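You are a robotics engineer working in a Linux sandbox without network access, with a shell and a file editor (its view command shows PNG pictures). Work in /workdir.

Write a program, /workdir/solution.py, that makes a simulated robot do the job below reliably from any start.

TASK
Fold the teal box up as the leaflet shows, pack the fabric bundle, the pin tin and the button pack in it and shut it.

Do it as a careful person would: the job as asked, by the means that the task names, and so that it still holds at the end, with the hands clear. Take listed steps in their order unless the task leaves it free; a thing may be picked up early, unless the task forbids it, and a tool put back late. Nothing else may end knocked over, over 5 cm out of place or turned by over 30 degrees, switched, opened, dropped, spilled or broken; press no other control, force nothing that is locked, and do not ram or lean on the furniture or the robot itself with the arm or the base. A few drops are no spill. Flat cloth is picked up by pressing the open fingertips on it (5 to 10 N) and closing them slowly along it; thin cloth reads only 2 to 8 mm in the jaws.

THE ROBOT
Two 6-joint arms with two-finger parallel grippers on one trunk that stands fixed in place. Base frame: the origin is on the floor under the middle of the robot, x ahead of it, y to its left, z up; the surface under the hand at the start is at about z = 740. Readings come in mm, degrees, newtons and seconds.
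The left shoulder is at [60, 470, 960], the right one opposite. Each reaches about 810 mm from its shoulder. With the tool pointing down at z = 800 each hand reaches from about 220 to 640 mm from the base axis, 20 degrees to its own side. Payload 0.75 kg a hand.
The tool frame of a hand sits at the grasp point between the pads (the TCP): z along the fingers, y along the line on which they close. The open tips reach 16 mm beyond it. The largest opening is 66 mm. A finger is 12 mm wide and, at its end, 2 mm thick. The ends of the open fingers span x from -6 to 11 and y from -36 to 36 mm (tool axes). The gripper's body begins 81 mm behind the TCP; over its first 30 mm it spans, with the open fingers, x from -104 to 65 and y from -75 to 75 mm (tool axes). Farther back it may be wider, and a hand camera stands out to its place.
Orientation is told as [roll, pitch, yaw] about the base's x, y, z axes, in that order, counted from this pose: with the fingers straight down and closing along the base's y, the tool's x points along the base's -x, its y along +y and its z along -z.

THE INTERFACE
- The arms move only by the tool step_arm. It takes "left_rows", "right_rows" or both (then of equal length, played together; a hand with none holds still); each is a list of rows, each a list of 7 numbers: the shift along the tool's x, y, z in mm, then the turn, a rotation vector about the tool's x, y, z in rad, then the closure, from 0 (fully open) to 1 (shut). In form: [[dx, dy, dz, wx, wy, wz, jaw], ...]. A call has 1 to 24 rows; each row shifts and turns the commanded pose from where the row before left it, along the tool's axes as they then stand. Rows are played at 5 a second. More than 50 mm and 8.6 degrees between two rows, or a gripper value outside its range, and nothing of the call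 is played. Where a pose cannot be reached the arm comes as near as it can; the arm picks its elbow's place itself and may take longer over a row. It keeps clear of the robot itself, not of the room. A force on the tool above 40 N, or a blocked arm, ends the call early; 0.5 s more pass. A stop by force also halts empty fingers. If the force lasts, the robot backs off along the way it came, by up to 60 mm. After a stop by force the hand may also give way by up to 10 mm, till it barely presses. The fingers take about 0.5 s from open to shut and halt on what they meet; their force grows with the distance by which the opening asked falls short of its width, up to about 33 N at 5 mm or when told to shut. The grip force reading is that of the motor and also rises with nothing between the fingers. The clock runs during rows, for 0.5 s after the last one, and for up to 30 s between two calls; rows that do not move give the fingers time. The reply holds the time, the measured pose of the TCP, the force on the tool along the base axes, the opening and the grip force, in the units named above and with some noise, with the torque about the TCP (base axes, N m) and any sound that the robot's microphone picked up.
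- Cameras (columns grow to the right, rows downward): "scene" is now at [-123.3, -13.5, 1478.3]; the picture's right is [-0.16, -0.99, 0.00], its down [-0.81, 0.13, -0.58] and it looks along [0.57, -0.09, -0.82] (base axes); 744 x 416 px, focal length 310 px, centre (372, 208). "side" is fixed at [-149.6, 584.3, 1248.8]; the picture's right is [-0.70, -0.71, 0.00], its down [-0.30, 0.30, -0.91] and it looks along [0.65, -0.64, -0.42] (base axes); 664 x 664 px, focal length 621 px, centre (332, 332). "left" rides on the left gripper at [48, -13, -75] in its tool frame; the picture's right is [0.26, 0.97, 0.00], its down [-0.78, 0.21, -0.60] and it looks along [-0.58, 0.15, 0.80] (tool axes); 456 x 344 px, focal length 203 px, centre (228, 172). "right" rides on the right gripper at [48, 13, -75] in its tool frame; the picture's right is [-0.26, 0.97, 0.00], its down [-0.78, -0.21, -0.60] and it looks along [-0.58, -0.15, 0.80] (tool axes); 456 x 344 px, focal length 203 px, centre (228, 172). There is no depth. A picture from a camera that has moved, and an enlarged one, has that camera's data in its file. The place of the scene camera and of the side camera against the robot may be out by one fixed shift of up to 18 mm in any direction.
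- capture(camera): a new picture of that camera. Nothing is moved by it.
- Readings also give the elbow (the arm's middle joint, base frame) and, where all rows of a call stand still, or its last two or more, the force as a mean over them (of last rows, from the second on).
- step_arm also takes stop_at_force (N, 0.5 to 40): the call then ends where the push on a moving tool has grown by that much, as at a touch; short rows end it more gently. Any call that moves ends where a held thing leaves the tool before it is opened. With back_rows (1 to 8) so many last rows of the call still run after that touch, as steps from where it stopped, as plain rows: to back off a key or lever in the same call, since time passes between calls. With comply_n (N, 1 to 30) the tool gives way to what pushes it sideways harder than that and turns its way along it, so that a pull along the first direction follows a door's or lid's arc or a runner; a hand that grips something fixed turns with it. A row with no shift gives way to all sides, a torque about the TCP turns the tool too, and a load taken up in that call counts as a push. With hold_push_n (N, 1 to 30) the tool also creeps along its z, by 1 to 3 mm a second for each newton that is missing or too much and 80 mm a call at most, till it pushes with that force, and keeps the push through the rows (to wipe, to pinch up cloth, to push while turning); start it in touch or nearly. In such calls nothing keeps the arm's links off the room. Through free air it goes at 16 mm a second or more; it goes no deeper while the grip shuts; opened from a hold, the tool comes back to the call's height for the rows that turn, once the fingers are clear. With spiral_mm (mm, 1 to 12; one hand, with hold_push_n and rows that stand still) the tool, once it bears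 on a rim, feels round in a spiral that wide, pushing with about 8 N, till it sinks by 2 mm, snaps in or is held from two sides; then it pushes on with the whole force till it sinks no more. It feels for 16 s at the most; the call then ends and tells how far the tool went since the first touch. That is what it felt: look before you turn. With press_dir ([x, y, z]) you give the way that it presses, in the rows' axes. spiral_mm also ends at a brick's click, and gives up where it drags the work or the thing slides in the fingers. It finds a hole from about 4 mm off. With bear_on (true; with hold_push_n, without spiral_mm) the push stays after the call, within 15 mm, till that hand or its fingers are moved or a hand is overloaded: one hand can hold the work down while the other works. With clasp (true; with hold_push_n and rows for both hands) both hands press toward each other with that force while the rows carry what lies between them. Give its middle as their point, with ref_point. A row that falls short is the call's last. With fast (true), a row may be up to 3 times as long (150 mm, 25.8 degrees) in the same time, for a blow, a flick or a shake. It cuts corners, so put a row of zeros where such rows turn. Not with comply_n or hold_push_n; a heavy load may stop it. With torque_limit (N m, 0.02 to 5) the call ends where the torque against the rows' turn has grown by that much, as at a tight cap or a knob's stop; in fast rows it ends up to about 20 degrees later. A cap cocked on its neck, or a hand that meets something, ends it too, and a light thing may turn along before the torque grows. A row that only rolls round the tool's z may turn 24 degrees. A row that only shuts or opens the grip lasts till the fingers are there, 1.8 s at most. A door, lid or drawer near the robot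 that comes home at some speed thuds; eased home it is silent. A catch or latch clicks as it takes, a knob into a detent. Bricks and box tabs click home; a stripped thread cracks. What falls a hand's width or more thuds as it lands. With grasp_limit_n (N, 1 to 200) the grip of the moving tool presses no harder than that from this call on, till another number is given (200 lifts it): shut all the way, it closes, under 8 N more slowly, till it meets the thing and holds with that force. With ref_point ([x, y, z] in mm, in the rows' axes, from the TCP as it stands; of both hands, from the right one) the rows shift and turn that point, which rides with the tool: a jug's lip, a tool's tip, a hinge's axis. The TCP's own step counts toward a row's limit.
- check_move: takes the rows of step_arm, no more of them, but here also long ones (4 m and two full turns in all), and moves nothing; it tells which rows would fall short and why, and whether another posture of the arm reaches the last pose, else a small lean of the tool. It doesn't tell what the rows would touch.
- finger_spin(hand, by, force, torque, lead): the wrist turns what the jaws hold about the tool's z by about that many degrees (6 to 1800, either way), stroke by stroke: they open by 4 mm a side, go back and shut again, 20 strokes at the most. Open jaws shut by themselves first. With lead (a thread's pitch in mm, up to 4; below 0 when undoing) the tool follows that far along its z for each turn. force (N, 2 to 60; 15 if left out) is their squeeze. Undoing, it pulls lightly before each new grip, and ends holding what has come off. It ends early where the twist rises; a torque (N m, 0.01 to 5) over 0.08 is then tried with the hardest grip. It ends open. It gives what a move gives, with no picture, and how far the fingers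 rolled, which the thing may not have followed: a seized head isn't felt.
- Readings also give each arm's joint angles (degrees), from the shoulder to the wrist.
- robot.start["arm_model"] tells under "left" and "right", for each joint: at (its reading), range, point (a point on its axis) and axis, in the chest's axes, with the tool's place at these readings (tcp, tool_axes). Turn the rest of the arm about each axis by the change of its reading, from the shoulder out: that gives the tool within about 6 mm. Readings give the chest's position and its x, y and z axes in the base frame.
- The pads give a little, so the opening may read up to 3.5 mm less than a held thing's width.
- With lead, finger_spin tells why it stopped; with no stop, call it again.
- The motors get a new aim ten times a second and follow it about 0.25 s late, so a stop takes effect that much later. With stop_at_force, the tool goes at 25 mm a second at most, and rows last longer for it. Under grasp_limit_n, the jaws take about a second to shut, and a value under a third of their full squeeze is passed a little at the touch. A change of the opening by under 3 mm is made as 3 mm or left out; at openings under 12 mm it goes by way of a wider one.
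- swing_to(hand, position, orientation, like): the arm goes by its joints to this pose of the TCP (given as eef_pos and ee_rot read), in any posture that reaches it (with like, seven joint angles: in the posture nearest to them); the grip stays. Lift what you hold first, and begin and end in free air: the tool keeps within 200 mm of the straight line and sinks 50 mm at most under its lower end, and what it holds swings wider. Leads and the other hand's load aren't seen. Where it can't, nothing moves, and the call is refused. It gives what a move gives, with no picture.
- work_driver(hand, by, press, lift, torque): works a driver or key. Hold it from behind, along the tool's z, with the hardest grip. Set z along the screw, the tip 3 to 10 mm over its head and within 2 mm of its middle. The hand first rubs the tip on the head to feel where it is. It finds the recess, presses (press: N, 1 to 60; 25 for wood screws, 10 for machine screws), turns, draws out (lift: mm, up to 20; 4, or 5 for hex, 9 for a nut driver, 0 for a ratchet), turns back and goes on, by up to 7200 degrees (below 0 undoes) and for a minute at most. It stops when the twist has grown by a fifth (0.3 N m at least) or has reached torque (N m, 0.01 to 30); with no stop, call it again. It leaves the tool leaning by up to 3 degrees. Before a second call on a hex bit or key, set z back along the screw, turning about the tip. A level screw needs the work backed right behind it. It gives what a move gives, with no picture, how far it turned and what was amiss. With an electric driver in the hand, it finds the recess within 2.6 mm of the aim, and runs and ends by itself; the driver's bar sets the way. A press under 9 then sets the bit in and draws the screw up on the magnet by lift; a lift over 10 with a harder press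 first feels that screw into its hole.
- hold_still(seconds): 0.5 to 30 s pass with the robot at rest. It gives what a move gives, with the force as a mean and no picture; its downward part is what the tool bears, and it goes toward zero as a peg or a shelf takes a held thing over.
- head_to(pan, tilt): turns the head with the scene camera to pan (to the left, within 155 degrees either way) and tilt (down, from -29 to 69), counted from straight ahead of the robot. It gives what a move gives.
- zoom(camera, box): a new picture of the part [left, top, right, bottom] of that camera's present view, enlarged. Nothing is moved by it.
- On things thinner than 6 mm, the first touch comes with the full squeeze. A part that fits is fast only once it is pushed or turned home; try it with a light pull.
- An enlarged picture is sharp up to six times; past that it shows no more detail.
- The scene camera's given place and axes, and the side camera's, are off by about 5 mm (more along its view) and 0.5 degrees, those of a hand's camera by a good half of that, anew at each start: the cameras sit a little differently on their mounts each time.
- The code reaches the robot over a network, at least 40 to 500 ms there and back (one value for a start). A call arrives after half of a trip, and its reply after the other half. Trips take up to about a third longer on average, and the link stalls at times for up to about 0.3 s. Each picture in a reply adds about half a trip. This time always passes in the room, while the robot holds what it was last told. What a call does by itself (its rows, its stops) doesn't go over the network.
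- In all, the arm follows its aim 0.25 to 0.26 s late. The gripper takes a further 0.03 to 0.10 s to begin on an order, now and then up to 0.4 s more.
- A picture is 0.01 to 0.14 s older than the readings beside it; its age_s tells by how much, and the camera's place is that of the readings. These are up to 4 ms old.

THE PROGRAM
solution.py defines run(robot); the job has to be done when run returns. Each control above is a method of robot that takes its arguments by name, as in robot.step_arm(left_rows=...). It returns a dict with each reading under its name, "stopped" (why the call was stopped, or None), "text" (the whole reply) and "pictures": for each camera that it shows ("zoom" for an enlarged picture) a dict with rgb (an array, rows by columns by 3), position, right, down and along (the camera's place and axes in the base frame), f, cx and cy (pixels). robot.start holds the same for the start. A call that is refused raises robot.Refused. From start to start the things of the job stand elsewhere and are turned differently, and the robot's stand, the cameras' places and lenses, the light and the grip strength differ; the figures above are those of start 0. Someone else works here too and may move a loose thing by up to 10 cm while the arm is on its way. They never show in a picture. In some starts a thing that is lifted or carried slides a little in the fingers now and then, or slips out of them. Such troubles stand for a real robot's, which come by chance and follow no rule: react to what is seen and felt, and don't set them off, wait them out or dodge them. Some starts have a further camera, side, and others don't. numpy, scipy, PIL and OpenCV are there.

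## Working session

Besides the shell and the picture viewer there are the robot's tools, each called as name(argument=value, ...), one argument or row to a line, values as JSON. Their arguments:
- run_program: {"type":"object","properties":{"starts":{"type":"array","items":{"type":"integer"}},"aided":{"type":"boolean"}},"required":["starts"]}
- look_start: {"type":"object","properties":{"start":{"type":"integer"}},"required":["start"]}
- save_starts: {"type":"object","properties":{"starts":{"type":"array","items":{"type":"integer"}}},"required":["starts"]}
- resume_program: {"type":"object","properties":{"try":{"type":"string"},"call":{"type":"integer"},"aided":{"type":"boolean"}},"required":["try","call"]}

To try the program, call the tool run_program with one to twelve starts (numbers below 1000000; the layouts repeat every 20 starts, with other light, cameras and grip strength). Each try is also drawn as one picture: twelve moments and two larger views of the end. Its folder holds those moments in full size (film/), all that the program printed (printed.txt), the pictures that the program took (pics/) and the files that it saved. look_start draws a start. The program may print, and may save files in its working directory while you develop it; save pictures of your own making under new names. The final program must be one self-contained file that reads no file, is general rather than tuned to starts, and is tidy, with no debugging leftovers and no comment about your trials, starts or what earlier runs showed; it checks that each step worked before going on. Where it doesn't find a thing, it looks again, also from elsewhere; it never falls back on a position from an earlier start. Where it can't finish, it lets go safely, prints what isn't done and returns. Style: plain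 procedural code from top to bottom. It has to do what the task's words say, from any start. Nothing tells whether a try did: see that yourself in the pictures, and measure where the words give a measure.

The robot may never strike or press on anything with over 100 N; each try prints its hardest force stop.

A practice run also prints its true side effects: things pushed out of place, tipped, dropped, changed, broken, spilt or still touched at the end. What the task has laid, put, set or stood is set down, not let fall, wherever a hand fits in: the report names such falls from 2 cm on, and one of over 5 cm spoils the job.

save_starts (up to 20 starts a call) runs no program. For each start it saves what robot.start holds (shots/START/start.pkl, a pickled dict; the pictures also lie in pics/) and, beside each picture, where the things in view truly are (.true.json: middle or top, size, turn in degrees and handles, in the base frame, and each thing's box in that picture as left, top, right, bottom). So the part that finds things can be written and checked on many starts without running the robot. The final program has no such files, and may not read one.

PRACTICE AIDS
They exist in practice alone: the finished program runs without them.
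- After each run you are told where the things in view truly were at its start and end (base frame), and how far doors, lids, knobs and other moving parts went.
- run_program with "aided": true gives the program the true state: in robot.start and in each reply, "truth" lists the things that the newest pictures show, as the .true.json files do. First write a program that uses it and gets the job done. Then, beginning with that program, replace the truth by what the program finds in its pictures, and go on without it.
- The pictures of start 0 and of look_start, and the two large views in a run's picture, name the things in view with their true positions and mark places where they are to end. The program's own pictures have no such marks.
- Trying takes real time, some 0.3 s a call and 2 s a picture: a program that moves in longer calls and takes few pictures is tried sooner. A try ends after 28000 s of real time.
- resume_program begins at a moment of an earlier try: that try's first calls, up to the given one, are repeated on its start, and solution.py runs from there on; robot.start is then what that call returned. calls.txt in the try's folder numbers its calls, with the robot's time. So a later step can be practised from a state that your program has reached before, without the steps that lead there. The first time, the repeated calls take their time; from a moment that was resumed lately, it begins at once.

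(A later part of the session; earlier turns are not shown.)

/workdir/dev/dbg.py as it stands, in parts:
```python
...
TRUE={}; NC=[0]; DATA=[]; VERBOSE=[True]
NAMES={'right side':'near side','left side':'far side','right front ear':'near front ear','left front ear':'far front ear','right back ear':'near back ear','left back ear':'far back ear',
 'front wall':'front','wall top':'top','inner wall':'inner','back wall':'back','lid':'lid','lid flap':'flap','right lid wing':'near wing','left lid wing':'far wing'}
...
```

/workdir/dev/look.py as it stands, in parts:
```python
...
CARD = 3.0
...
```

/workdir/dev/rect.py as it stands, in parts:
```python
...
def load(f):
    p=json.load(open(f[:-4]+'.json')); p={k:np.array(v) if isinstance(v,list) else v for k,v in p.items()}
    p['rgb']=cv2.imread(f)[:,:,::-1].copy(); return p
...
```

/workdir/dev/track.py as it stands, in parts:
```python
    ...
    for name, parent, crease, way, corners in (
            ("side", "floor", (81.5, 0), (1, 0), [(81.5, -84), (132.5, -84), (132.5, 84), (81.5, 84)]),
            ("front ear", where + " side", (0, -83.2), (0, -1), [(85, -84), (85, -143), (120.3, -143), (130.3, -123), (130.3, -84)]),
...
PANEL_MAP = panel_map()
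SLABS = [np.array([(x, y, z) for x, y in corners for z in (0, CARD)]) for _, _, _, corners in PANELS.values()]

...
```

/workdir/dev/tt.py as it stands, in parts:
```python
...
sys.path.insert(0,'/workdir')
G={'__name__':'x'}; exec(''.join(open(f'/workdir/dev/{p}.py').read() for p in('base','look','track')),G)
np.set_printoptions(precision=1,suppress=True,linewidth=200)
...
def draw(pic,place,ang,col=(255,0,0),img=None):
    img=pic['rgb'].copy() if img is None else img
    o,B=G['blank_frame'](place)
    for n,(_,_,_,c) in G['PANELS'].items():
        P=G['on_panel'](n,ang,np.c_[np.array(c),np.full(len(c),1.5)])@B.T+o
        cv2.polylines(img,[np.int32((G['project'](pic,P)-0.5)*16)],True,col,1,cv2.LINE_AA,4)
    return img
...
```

```bash
cd /workdir; for s in 7 2 13; do echo == $s; cut -c1-230 runs/053_start$s/log.txt; done
```

```text
== 7
[75] cal (np.float64(0.6850867264782553), 17)
[78] job: at [397 -30] y197 err [-0.5  0.4  0. ] t0 ag 0.97  ; 
[90]   tipped: box [414, -24, 790] y-162 t36 RS=15 LS=36 FW=5 BW=12 | l p=[-88  -4   5] e=[ 2 -4  1] F=[-18  14  24] w=6.8 | r p=[ 54   4 143] e=[-8  4  7] F=[22  4  5] w=52.0
[98] tip_up: at [399 -27] y197 err [ 1.  -0.1 -0.6] t0 ag 0.97 RS=5/nan LS=7/nan ; 
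[110]   tipped: box [373, -37, 801] y-162 t47 RS=46 LS=32 FW=4 BW=17 RW=5 | l p=[-13 -12 155] e=[24  8 -3] F=[-11  17  -2] w=49.5 | r p=[ 91 -17   5] e=[1 3 1] F=[-1 -7 22] w=4.5
[118] tip_up: at [398 -30] y198 err [ 1.9  0.9 -0.2] t0 ag 0.97 RS=10/nan LS=11/nan ; 
[129]   side: box [396, -32, 741] y-162 t0 RS=11 LS=134 | l p=[-43 -18  32] e=[-6  3 10] F=[-5  4  7] w=30.2 | r p=[49 -4  6] e=[-1  1  2] F=[ 2 -3 18] w=5.5
[137] fold_side: at [397 -31] y198 err [ 0.9  1.4 -0.2] t0 ag 0.97 RS=11/nan LS=79/nan ; 
[148]   side: box [396, -30, 741] y-162 t0 RS=140 LS=79 RFE=-10 RBE=-10 | l p=[-35 -33   6] e=[ 0 -3  1] F=[-6  8 18] w=5.8 | r p=[40  8 29] e=[ 3 -3  6] F=[20  9 14] w=31.0
[156] fold_side: at [397 -28] y198 err [2.4 0.9 0. ] t0 ag 0.96 RS=82/nan LS=81/nan ; RBE=-5
[183] fold_ears: at [396 -26] y198 err [2.5 0.9 0. ] t0 ag 0.95 RS=71/nan LS=76/nan RBE=81/81 LBE=82/nan ; 
[205] fold_ears: at [397 -30] y198 err [1.6 0.9 0.2] t0 ag 0.95 RS=77/nan LS=73/nan RFE=82/nan LFE=83/82 ; RBE=65
[222]   lifted: box [396, -30, 751] y-162 t4 RS=88 LS=71 RFE=83 LFE=82 RBE=65 LBE=66 BW=4 | l p=[  25 -181   29] e=[ 0  0 -1] F=[ 3 -3  4] w=64.8 | r p=[81 30 39] e=[ 0  0 -1] F=[ 2  0 -6] w=2.0
[223]   stopped: stopped in row 6 (left hand): the force on the tool passed its limit at 44 N (the readings
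[223] FAILED Trouble('stopped in row 6 (left hand): the force on the tool passed its limit at 44 N (the readings are from after the stop); the commanded pose is now the measured one')
[224]   failed: box [397, -30, 751] y-162 t5 RS=87 LS=71 RFE=83 LFE=82 RBE=65 LBE=66 BW=4 | l p=[  23 -178   22] e=[0 0 0] F=[-1  3  0] w=64.8 | r p=[81 31 40] e=[0 0 0] F=[-2 -1  0] w=2.0
== 2
[74] cal (np.float64(0.7969758636718044), 17)
[77] job: at [403 -28] y196 err [1.2 1.2 0. ] t0 ag 0.97  ; 
[88]   tipped: box [414, -23, 785] y-164 t32 RS=42 LS=32 FW=3 BW=10 | l p=[-90  -2   5] e=[ 0 -2  1] F=[-10   4  24] w=7.3 | r p=[ 44  15 137] e=[-18  15   1] F=[14  8  0] w=49.4
[96] tip_up: at [404 -25] y197 err [ 2.6  0.7 -0.4] t0 ag 0.97 RS=20/nan LS=8/nan ; 
[107]   side: box [401, -27, 741] y-164 t0 RS=20 LS=137 LFE=-5 LBE=-5 | l p=[-40 -17  33] e=[-3  4 10] F=[-7  6  8] w=30.7 | r p=[50 -5  7] e=[0 0 2] F=[ 5 -1 18] w=5.5
[115] fold_side: at [404 -26] y196 err [2.6 0.7 0.4] t0 ag 0.97 RS=21/nan LS=81/nan ; 
[126]   side: box [401, -26, 741] y-164 t0 RS=142 LS=81 RFE=-14 RBE=-14 | l p=[-33 -31   6] e=[ 2 -1  1] F=[-6  7 16] w=5.7 | r p=[41  7 28] e=[ 4 -4  5] F=[20 10 14] w=30.7
[134] fold_side: at [403 -26] y197 err [2.2 1.2 0.6] t0 ag 0.96 RS=84/nan LS=82/nan ; RBE=-8
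[159] fold_ears: at [404 -26] y196 err [2.7 0.2 0.4] t0 ag 0.95 RS=72/nan LS=77/nan RBE=85/84 LBE=85/nan ; 
[183] fold_ears: at [405 -28] y197 err [3.  0.7 0.6] t0 ag 0.95 RS=76/nan LS=75/nan RFE=83/nan LFE=82/82 ; RBE=68
[201]   lifted: box [401, -26, 754] y-163 t4 RS=88 LS=74 RFE=84 LFE=82 RBE=68 LBE=68 BW=2 | l p=[  26 -181   30] e=[ 1 -1  0] F=[ 0 -2 -6] w=64.0 | r p=[82 30 41] e=[0 0 1] F=[-11  -6  -6] w=2.1
[204]   lowered: box [401, -25, 741] y-163 t0 RS=90 LS=74 RFE=84 LFE=82 RBE=68 LBE=68 FW=9 WT=4 IW=4 | l p=[  27 -155   29] e=[2 0 1] F=[ 1  0 -7] w=64.0 | r p=[82 28 28] e=[ 1 -2  0] F=[ 0 -2 14] w=2.1
[206]   front up: box [401, -25, 741] y-163 t0 RS=90 LS=74 RFE=89 LFE=88 RBE=68 LBE=68 FW=85 WT=6 IW=6 | l p=[ 27 -68 106] e=[ 2 -3 -3] F=[  4 -11   2] w=64.2 | r p=[82 28 28] e=[ 1 -2  0] F=[-1 -2 14] w=2.1
[212] raise_front: at [405 -24] y197 err [4.  0.7 0.2] t0 ag 0.95 FW=43/47 WT=4/1 IW=7/nan RS=88/90 LS=77/74 ; RBE=68 LBE=68
[220]   wall up: box [406, -27, 741] y-165 t0 RS=91 LS=74 RFE=90 LFE=91 RBE=68 LBE=68 FW=90 WT=4 IW=3 | l p=[-70 -80  54] e=[ 4  0 -4] F=[ 11 -16   2] w=64.2 | r p=[80 32 27] e=[-2  2 -1] F=[10  4 12] w=2.3
[222]   side in: box [406, -27, 744] y-164 t2 RS=92 LS=90 RFE=90 LFE=90 RBE=68 LBE=68 FW=90 WT=6 IW=4 | l p=[-62 -81  63] e=[-3  1  3] F=[-17  10  -5] w=52.8 | r p=[80 32 27] e=[-2  2 -1] F=[12  5 17] w=2.1
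[224]   top over: box [407, -29, 741] y-165 t0 RS=92 LS=92 RFE=93 LFE=92 RBE=68 LBE=68 FW=91 WT=62 IW=5 | l p=[-63 -65  48] e=[-4 -8  1] F=[  5 -23  12] w=52.5 | r p=[79 34 27] e=[-3  4 -1] F=[11  6 15] w=2.3
[226]   rolled: box [408, -32, 741] y-166 t0 RS=90 LS=87 RFE=90 LFE=89 RBE=68 LBE=68 FW=87 WT=74 IW=8 | l p=[-42 -84  53] e=[1 3 7] F=[-6 12  2] w=55.9 | r p=[80 35 27] e=[-1  5 -1] F=[ 5  6 14] w=2.6
[228]   floor: box [408, -32, 741] y-166 t0 RS=91 LS=90 RFE=90 LFE=90 RBE=68 LBE=68 FW=89 WT=97 IW=62 | l p=[-42 -69  10] e=[2 3 4] F=[  7 -12   7] w=34.3 | r p=[80 35 27] e=[-1  5 -1] F=[ 3  4 14] w=2.6
[232]   squeezed: box [403, -25, 742] y-163 t0 RS=90 LS=89 RFE=90 LFE=90 RBE=68 LBE=68 FW=89 WT=76 IW=94 | l p=[-38 -79   9] e=[6 5 3] F=[-6 19  0] w=17.4 | r p=[81 32 27] e=[ 0  2 -1] F=[ 0  1 11] w=2.1
[237] press_tabs_home: at [410 -20] y197 err [ 3.8  0.2 -0.2] t0 ag 0.96 FW=89/89 WT=78/74 IW=103/97 RS=89/89 LS=91/89 ; LFE=90 RFE=90 LBE=68 RBE=68
[244]   heard: click, click
[245]   press 10: box [408, -20, 742] y-163 t0 RS=89 LS=89 RFE=90 LFE=90 RBE=68 LBE=68 FW=90 WT=79 IW=101 | l p=[-38 -83   9] e=[-1 -2  3] F=[ 3 -7  0] w=8.8 | r p=[ 60 -81  58] e=[-2  1  4] F=[ 0  1 15] w=1.6
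[253] press_tabs_home: at [411 -21] y197 err [ 3.3 -0.3 -0.2] t0 ag 0.95 FW=88/90 WT=83/79 IW=105/100 RS=89/nan LS=91/nan ; LFE=90 RBE=68
[269]   tilted: box [397, 20, 767] y-178 t17 RS=89 LS=89 RFE=90 LFE=90 RBE=68 LBE=68 FW=90 WT=80 IW=100 BW=-2 | l p=[ -1 -89  15] e=[-1 -1  0] F=[ 1 -3  5] w=8.3
[273]   down: box [397, 16, 747] y-178 t4 RS=89 LS=89 RFE=90 LFE=90 FW=90 WT=80 IW=100 L=26 LF=3 | l p=[ -1 -85  15] e=[-1 -2  1] F=[ 4 -7 14] w=8.6 | r p=[  1 291  73] e=[ 1 -4  1] F=[-8  0 -8] w=59.8
[276]   hooked: box [397, 16, 747] y-178 t3 RS=89 LS=89 RFE=90 LFE=90 FW=90 WT=80 IW=100 L=47 LF=3 | l p=[ -1 -86  15] e=[-1 -2  1] F=[ 6 -6 14] w=8.6 | r p=[  0 254 163] e=[ 0 -1  1] F=[ 0  0 -8] w=59.8
[283] lift_lid: at [399  16] y182 err [ 2.4 -0.5 -0. ] t0 ag 0.96 BW=-0/nan L=18/18 LF=-2/1 ; RFE=90 IW=99 LFE=90
[300]   stopped: stopped in row 7 (right hand): the force on the tool passed its limit at 40 N (the reading
[300] FAILED Trouble('stopped in row 7 (right hand): the force on the tool passed its limit at 40 N (the readings are from after the stop); the commanded pose is now the measured one')
[301]   failed: box [400, 39, 743] y-177 t1 RS=88 LS=88 RBE=71 LBE=71 FW=90 WT=75 IW=104 BW=10 L=94 | l p=[-6 29 15] e=[0 0 0] F=[ 3 -5  0] w=64.5 | r p=[ -7  74 163] e=[0 0 0] F=[-12 -19   1] w=1.8
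== 13
[63] cal (np.float64(1.1016471200278508), 17)
[66] job: at [405 -25] y194 err [ 1.  -0.7 -0.6] t0 ag 0.97  ; 
[78]   tipped: box [403, -22, 742] y-165 t0 RS=14 | l p=[-89  -3   5] e=[ 1 -3  1] F=[-16  15  27] w=8.8 | r p=[ 36  21 140] e=[-26  21   4] F=[10  8 -2] w=49.6
[86] tip_up: at [404 -22] y195 err [ 1.1 -1.7  0.2] t0 ag 0.97 RS=11/nan LS=-2/nan ; 
[98]   tipped: box [417, -13, 789] y-164 t35 RS=44 LS=35 FW=2 BW=11 | l p=[-91  -4   5] e=[-1 -4  0] F=[-18  17  24] w=5.8 | r p=[ 34  16 134] e=[-20  16   0] F=[14  8  0] w=50.7
[106] tip_up: at [404 -18] y196 err [ 1.6 -0.7 -0.4] t0 ag 0.97 RS=23/nan LS=10/nan ; 
[117]   side: box [402, -18, 741] y-165 t0 RS=22 LS=135 | l p=[-42 -18  33] e=[-4  3 10] F=[-4  0  9] w=30.3 | r p=[52 -5  6] e=[2 0 1] F=[ 2 -1 20] w=5.4
[125] fold_side: at [404 -19] y195 err [ 2.6 -0.7  0.2] t0 ag 0.97 RS=22/nan LS=80/nan ; 
[136]   side: box [400, -16, 741] y-165 t0 RS=141 LS=79 RFE=-13 RBE=-13 | l p=[-35 -33   5] e=[ 0 -3  1] F=[-3  6 18] w=5.1 | r p=[40  6 29] e=[ 3 -4  7] F=[17  9 13] w=32.0
[144] fold_side: at [403 -15] y195 err [ 3.2 -0.2 -0.8] t0 ag 0.96 RS=81/nan LS=82/nan ; RBE=-6
[170] fold_ears: at [401 -13] y195 err [ 2.4 -1.2  0.2] t0 ag 0.95 RS=73/nan LS=76/nan RBE=82/nan LBE=83/nan ; RFE=-6
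[193] fold_ears: at [401 -15] y195 err [ 3.  -0.2 -0.6] t0 ag 0.95 RS=78/nan LS=73/nan RFE=83/nan LFE=85/84 ; RBE=66
[206]   lifted: box [401, -14, 753] y-165 t5 RS=88 LS=72 RFE=84 LFE=84 RBE=66 LBE=67 BW=2 | l p=[  24 -182   31] e=[-1 -1  1] F=[ 1 -2  6] w=65.6 | r p=[81 30 41] e=[-1  0  1] F=[7 5 3] w=2.0
[209]   lowered: box [402, -17, 741] y-165 t0 RS=89 LS=72 RFE=84 LFE=84 RBE=66 LBE=67 FW=6 WT=3 IW=2 | l p=[  24 -157   27] e=[-1 -2 -1] F=[ 0 -3 -7] w=65.6 | r p=[80 31 29] e=[-2  1  1] F=[ 2  1 10] w=2.0
[211]   front up: box [403, -17, 741] y-165 t0 RS=89 LS=72 RFE=89 LFE=86 RBE=66 LBE=67 FW=81 WT=7 IW=6 | l p=[ 23 -66 111] e=[-2 -1  2] F=[  4 -11   3] w=66.0 | r p=[80 31 28] e=[-2  1  0] F=[ 2  2 12] w=2.0
[217] raise_front: at [406 -17] y195 err [ 3.5 -0.2 -0. ] t0 ag 0.95 FW=45/44 WT=4/1 IW=-4/1 RS=88/89 LS=75/72 ; RBE=66 LBE=67
[222]   wall up: box [413, -25, 741] y-167 t0 RS=90 LS=74 RFE=89 LFE=88 RBE=66 LBE=67 FW=84 WT=4 IW=3 | l p=[-74 -79  60] e=[0 1 2] F=[ 12 -17   3] w=65.6 | r p=[76 37 28] e=[-5  7  0] F=[ 9  6 11] w=2.0
[224]   side in: box [411, -24, 744] y-166 t2 RS=92 LS=88 RFE=90 LFE=89 RBE=66 LBE=67 FW=86 WT=4 IW=3 | l p=[-64 -81  63] e=[-5  0  3] F=[-21  10  -3] w=53.7 | r p=[77 37 28] e=[-4  7  0] F=[13  6 17] w=2.0
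[226]   top over: box [415, -30, 741] y-169 t0 RS=92 LS=88 RFE=90 LFE=90 RBE=66 LBE=67 FW=90 WT=2 | l p=[-71 -69  46] e=[-13 -12  -1] F=[  5 -24   8] w=53.7 | r p=[75 39 28] e=[-6  9  0] F=[11  9 14] w=2.4
[228]   rolled: box [420, -36, 741] y-174 t0 RS=90 LS=81 RFE=90 LFE=91 RBE=66 LBE=67 FW=90 WT=6 IW=5 | l p=[-45 -91  44] e=[-2 -4 -2] F=[-9 13 -4] w=55.8 | r p=[75 39 28] e=[-7  9  0] F=[-5  4 13] w=3.7
[229]   stopped: stopped in row 11 (left hand): the force on the tool passed its limit at 40 N (the reading
[229] FAILED Trouble('stopped in row 11 (left hand): the force on the tool passed its limit at 40 N (the readings are from after the stop); the commanded pose is now the measured one')
[230]   failed: box [423, -41, 741] y-177 t0 RS=90 LS=80 RFE=111 LFE=96 RBE=67 LBE=68 FW=91 WT=16 IW=4 | l p=[-54 -75  42] e=[0 0 0] F=[ 0 -2  6] w=34.7 | r p=[74 40 28] e=[0 0 0] F=[0 1 5] w=4.1
```

```bash
cd /workdir && cat > dev/tv.py <<'EOF'
"""tv.py locfile [t] : overlays of found (red) / true (yellow) on the pictures of a locate"""
import sys,pickle,numpy as np,cv2
sys.path.insert(0,'/workdir/dev'); from tt import *
d=pickle.load(open(sys.argv[1],'rb')); t=d['truth'].get('teal box'); ims=[]
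for p in d['pics']:
    S=2 if p is d['pics'][0] else 1.63
    p=dict(p,rgb=cv2.resize(p['rgb'],None,fx=S,fy=S,interpolation=cv2.INTER_CUBIC),f=p['f']*S,cx=p['cx']*S,cy=p['cy']*S)
    if len(sys.argv)>2: im=draw(p,np.r_[t['centre'][:2],np.radians(t['yaw'])],{**d['found'],**d['true_fold']},(255,255,0))
    else: im=draw(p,d['place'],d['found'])
    ims.append(im)
rest=np.hstack(ims[1:]) if len(ims)>1 else ims[0][:1]
w=max(ims[0].shape[1],rest.shape[1])
cv2.imwrite('/tmp/tv.png',np.vstack([np.pad(i,((0,0),(0,w-i.shape[1]),(0,0))) for i in(ims[0],rest)])[...,::-1])
EOF
python3 dev/tv.py runs/053_start2/loc253.pkl t
```

```text
(no output)
```

View /tmp/tv.png

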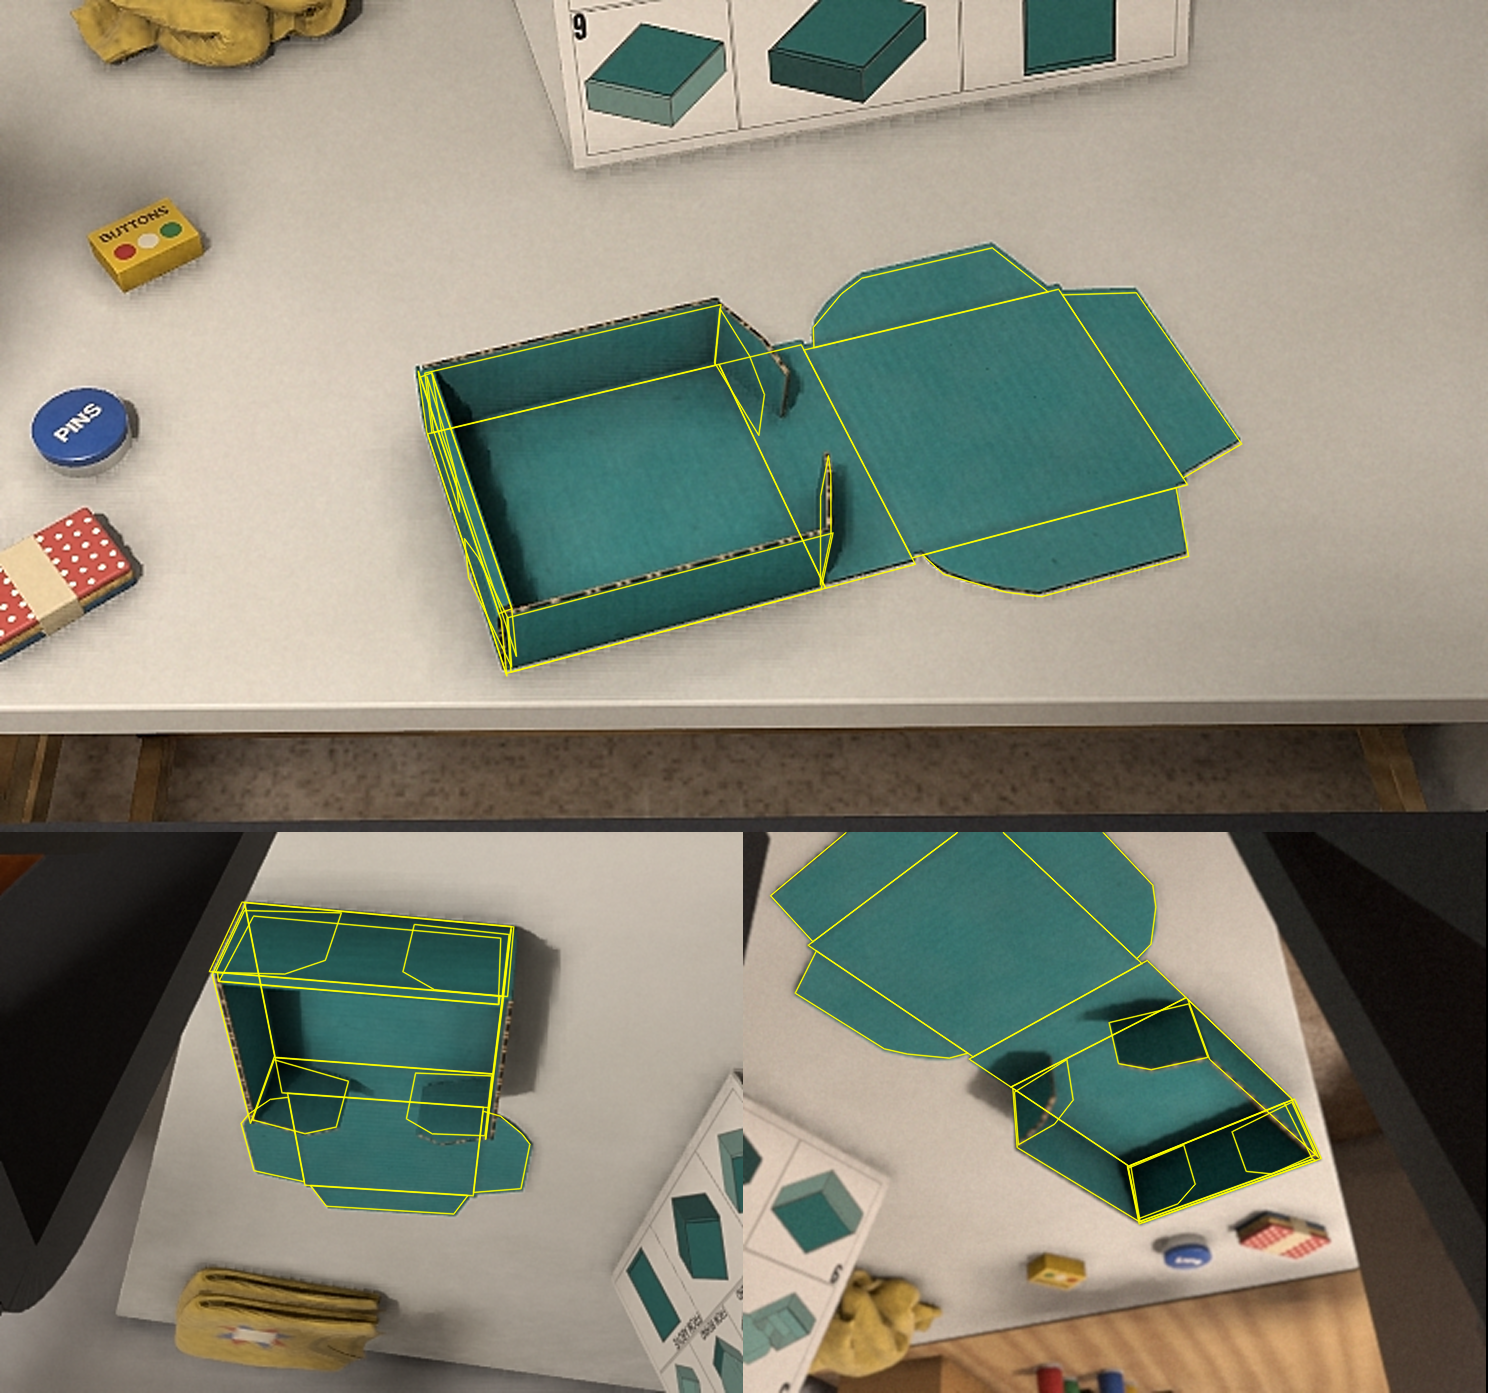

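```bash
cd /workdir && cat > /tmp/z.py <<'EOF'
import sys,pickle,numpy as np,cv2
sys.path.insert(0,'/workdir/dev'); from tt import *
ims=[]
for f in ('053_start2/loc212','053_start13/loc217','053_start2/loc77','053_start7/loc78'):
    d=pickle.load(open(f'runs/{f}.pkl','rb')); t=d['truth']['teal box']; p=d['pics'][0]
    print(t['centre'],t['yaw'],{k:(v['centre'],v['size'],v['now']) for k,v in d['truth'].items() if k.endswith(' side')},p['at'],p['f'])
    pl=np.r_[t['centre'][:2],np.radians(t['yaw'])]; o,B=G['blank_frame'](pl)
    c=G['project'](p,o+B@[0,60,25]); S=5; x0,y0=int(c[0]-35),int(c[1]-135)
    q=dict(p,rgb=cv2.resize(p['rgb'][y0:y0+270,x0:x0+75],None,fx=S,fy=S,interpolation=cv2.INTER_CUBIC),f=p['f']*S,cx=(p['cx']-x0)*S,cy=(p['cy']-y0)*S)
    ims.append(draw(q,pl,{**d['found'],**d['true_fold']},(255,255,0)))
cv2.imwrite('/tmp/tv.png',np.hstack(ims)[...,::-1])
EOF
python3 /tmp/z.py
```

```text
Traceback (most recent call last):
  File "/tmp/z.py", line 6, in <module>
    print(t['centre'],t['yaw'],{k:(v['centre'],v['size'],v['now']) for k,v in d['truth'].items() if k.endswith(' side')},p['at'],p['f'])
                                               ~^^^^^^^^
KeyError: 'size'
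```

View /tmp/tv.png

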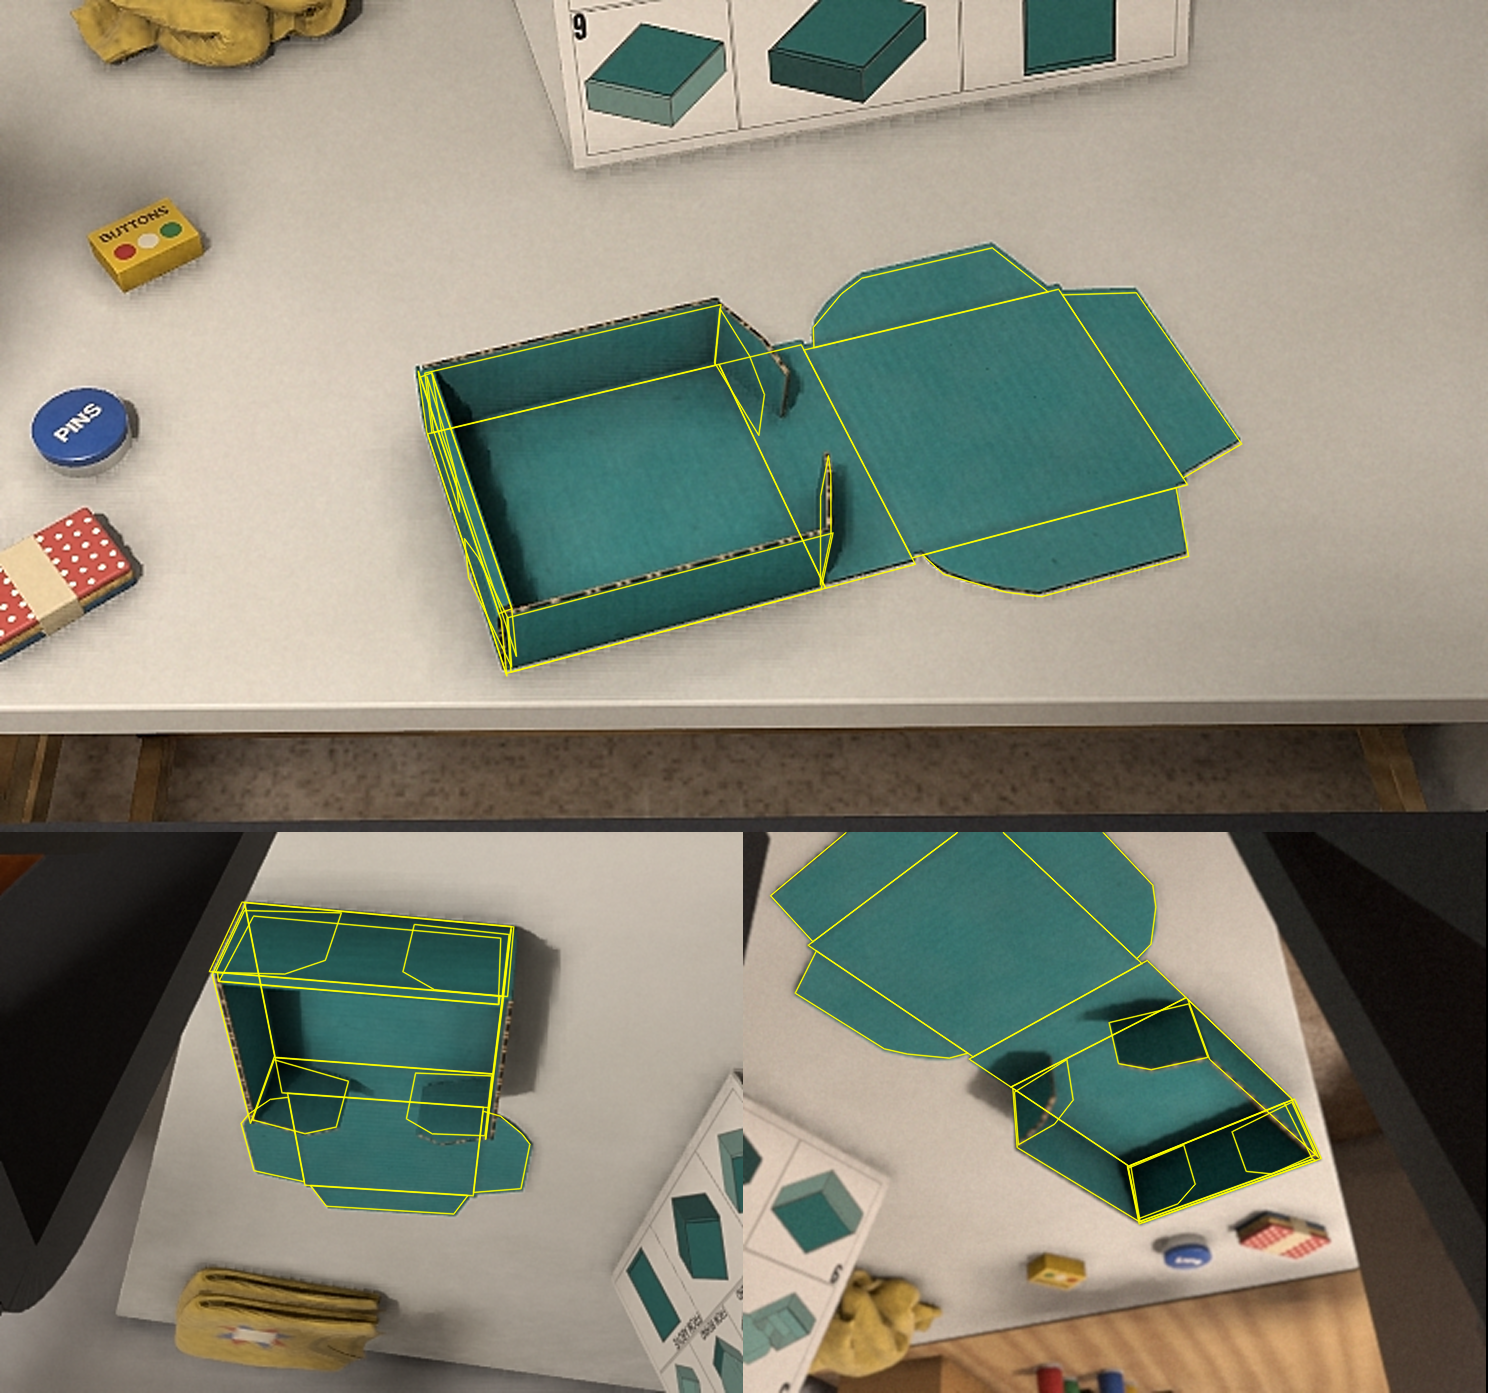

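```bash
cd /workdir && sed -i "s/(v\['centre'\],v\['size'\],v\['now'\])/{a:b for a,b in v.items() if a!='name'}/" /tmp/z.py && python3 /tmp/z.py && python3 -c "
import cv2; i=cv2.imread('/tmp/tv.png'); cv2.imwrite('/tmp/tv.png',cv2.resize(i,None,fx=.75,fy=.75,interpolation=cv2.INTER_AREA))"
```

```text
[401.0, -25.0, 741.0] -163.0 {'teal box right side': {'centre': [323.0, -49.0, 767.0], 'moves': 'turns', 'axis': [-0.29, 0.96, 0.0], 'pivot': [323.0, -49.0, 741.0], 'now': 89.7, 'shut_open': [90.0, 0.0]}, 'teal box left side': {'centre': [486.0, 1.0, 766.0], 'moves': 'turns', 'axis': [0.29, -0.96, 0.0], 'pivot': [479.0, -1.0, 742.0], 'now': 74.1, 'shut_open': [90.0, 0.0]}} [-126.1   -2.8 1458.1] 820.9
[402.0, -17.0, 741.0] -165.0 {'teal box right side': {'centre': [323.0, -38.0, 767.0], 'moves': 'turns', 'axis': [-0.26, 0.97, 0.0], 'pivot': [324.0, -38.0, 741.0], 'now': 89.2, 'shut_open': [90.0, 0.0]}, 'teal box left side': {'centre': [489.0, 7.0, 766.0], 'moves': 'turns', 'axis': [0.26, -0.97, 0.0], 'pivot': [481.0, 4.0, 742.0], 'now': 71.6, 'shut_open': [90.0, 0.0]}} [-121.3   -9.4 1471.8] 823.6
[402.0, -29.0, 742.0] -164.0 {} [-125.8   -2.9 1458.1] 820.9
[398.0, -30.0, 742.0] -163.0 {} [-133.    -1.5 1479. ] 838.2
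```

View /tmp/tv.png

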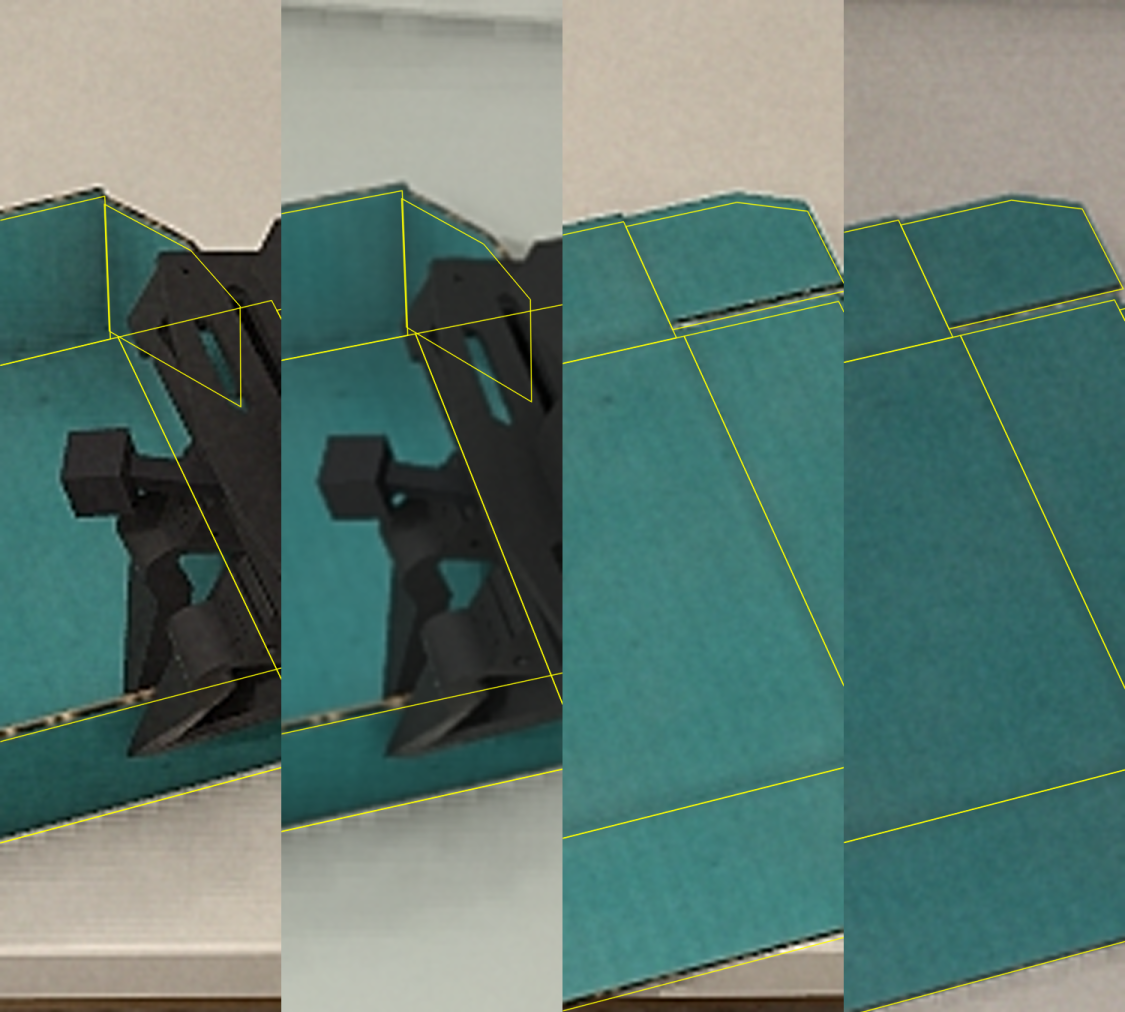

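```bash
cd /workdir && cat > /tmp/b.py <<'EOF'
import sys,pickle,glob,re,numpy as np
np.set_printoptions(precision=1,suppress=True,linewidth=200)
src=''.join(open(f'/workdir/dev/{p}.py').read() for p in('base','look','track'))
files=sorted(glob.glob('runs/053*/loc*.pkl'),key=lambda f:(f.split('/')[1],int(re.findall(r'\d+',f)[-1])))
D=[pickle.load(open(f,'rb')) for f in files]
for f,d in zip(files,D):
    if d['tag']=='job': t=d['truth']['teal box']; print(f,'calibrated frame offset',d['prior'][0][:2]-t['centre'][:2])
def test(name,*subs):
    s=src
    for a,b in subs: assert a in s,a; s=s.replace(a,b)
    G={'__name__':'x'}; exec(s,G); E=[]; A=[]
    for f,d in zip(files,D):
        t=d['truth']['teal box']
        if d['tag']=='job': off=d['prior'][0][:2]-t['centre'][:2]
        p,a,_=G['fit_box'](d['pics'][:1],d['place'],{**d['found'],**d['true_fold']},[n for n in('near side','far side') if d['found'].get(n,0)>60])
        E.append(p[:2]-t['centre'][:2]-off)
        if 'near side' in d['true_fold']: A.append([a[n]-d['true_fold'][n] for n in('near side','far side')])
    E=np.array(E); print(name,E[:,0],'y',E[:,1].mean().round(1),E[:,1].std().round(1),np.array(A).T.ravel())
test('base')
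test('h80',('("side", "floor", (81.5, 0), (1, 0), [(81.5, -84), (132.5, -84), (132.5, 84), (81.5, 84)])','("side", "floor", (80, 0), (1, 0), [(81.5, -84), (132.5, -84), (132.5, 84), (81.5, 84)])'))
test('slab1',('for z in (0, CARD)','for z in (1.5, CARD)'))
EOF
python3 /tmp/b.py
```

```text
runs/053_start13/loc66.pkl calibrated frame offset [ 2.  -2.2]
runs/053_start2/loc77.pkl calibrated frame offset [1.7 0.7]
runs/053_start7/loc78.pkl calibrated frame offset [0.5 0.4]
base [-1.  -0.9 -0.4  0.1  0.4  0.4  1.   1.5 -0.5  0.9  0.9  0.5  1.   1.3  2.3  2.1  1.6  1.2 -1.   0.   1.9  0.9  2.4  1.5  1.9] y 0.3 0.9 [-1.2 -1.7 -1.4  1.6  3.7  1.5]
h80 [-1.  -0.9 -0.4  0.1  0.8 -0.6  0.5  0.5 -0.5  0.   0.4  1.   0.   0.1  0.2  1.1  1.6 -1.1 -1.   0.   1.4  0.5  1.9  1.5  1.1] y 0.3 0.9 [-2.4 -1.8 -2.4  0.6  0.3  1.1]
slab1 [-1.  -1.4 -0.4  0.2  0.   0.   0.   1.  -0.5  0.9  0.9  0.5  0.5  0.8  0.8  1.6  1.1  0.3 -1.   0.5  1.9  0.9  1.5  1.   1.1] y 0.3 0.8 [-0.6 -0.5 -0.8  1.   1.3  1.8]
```

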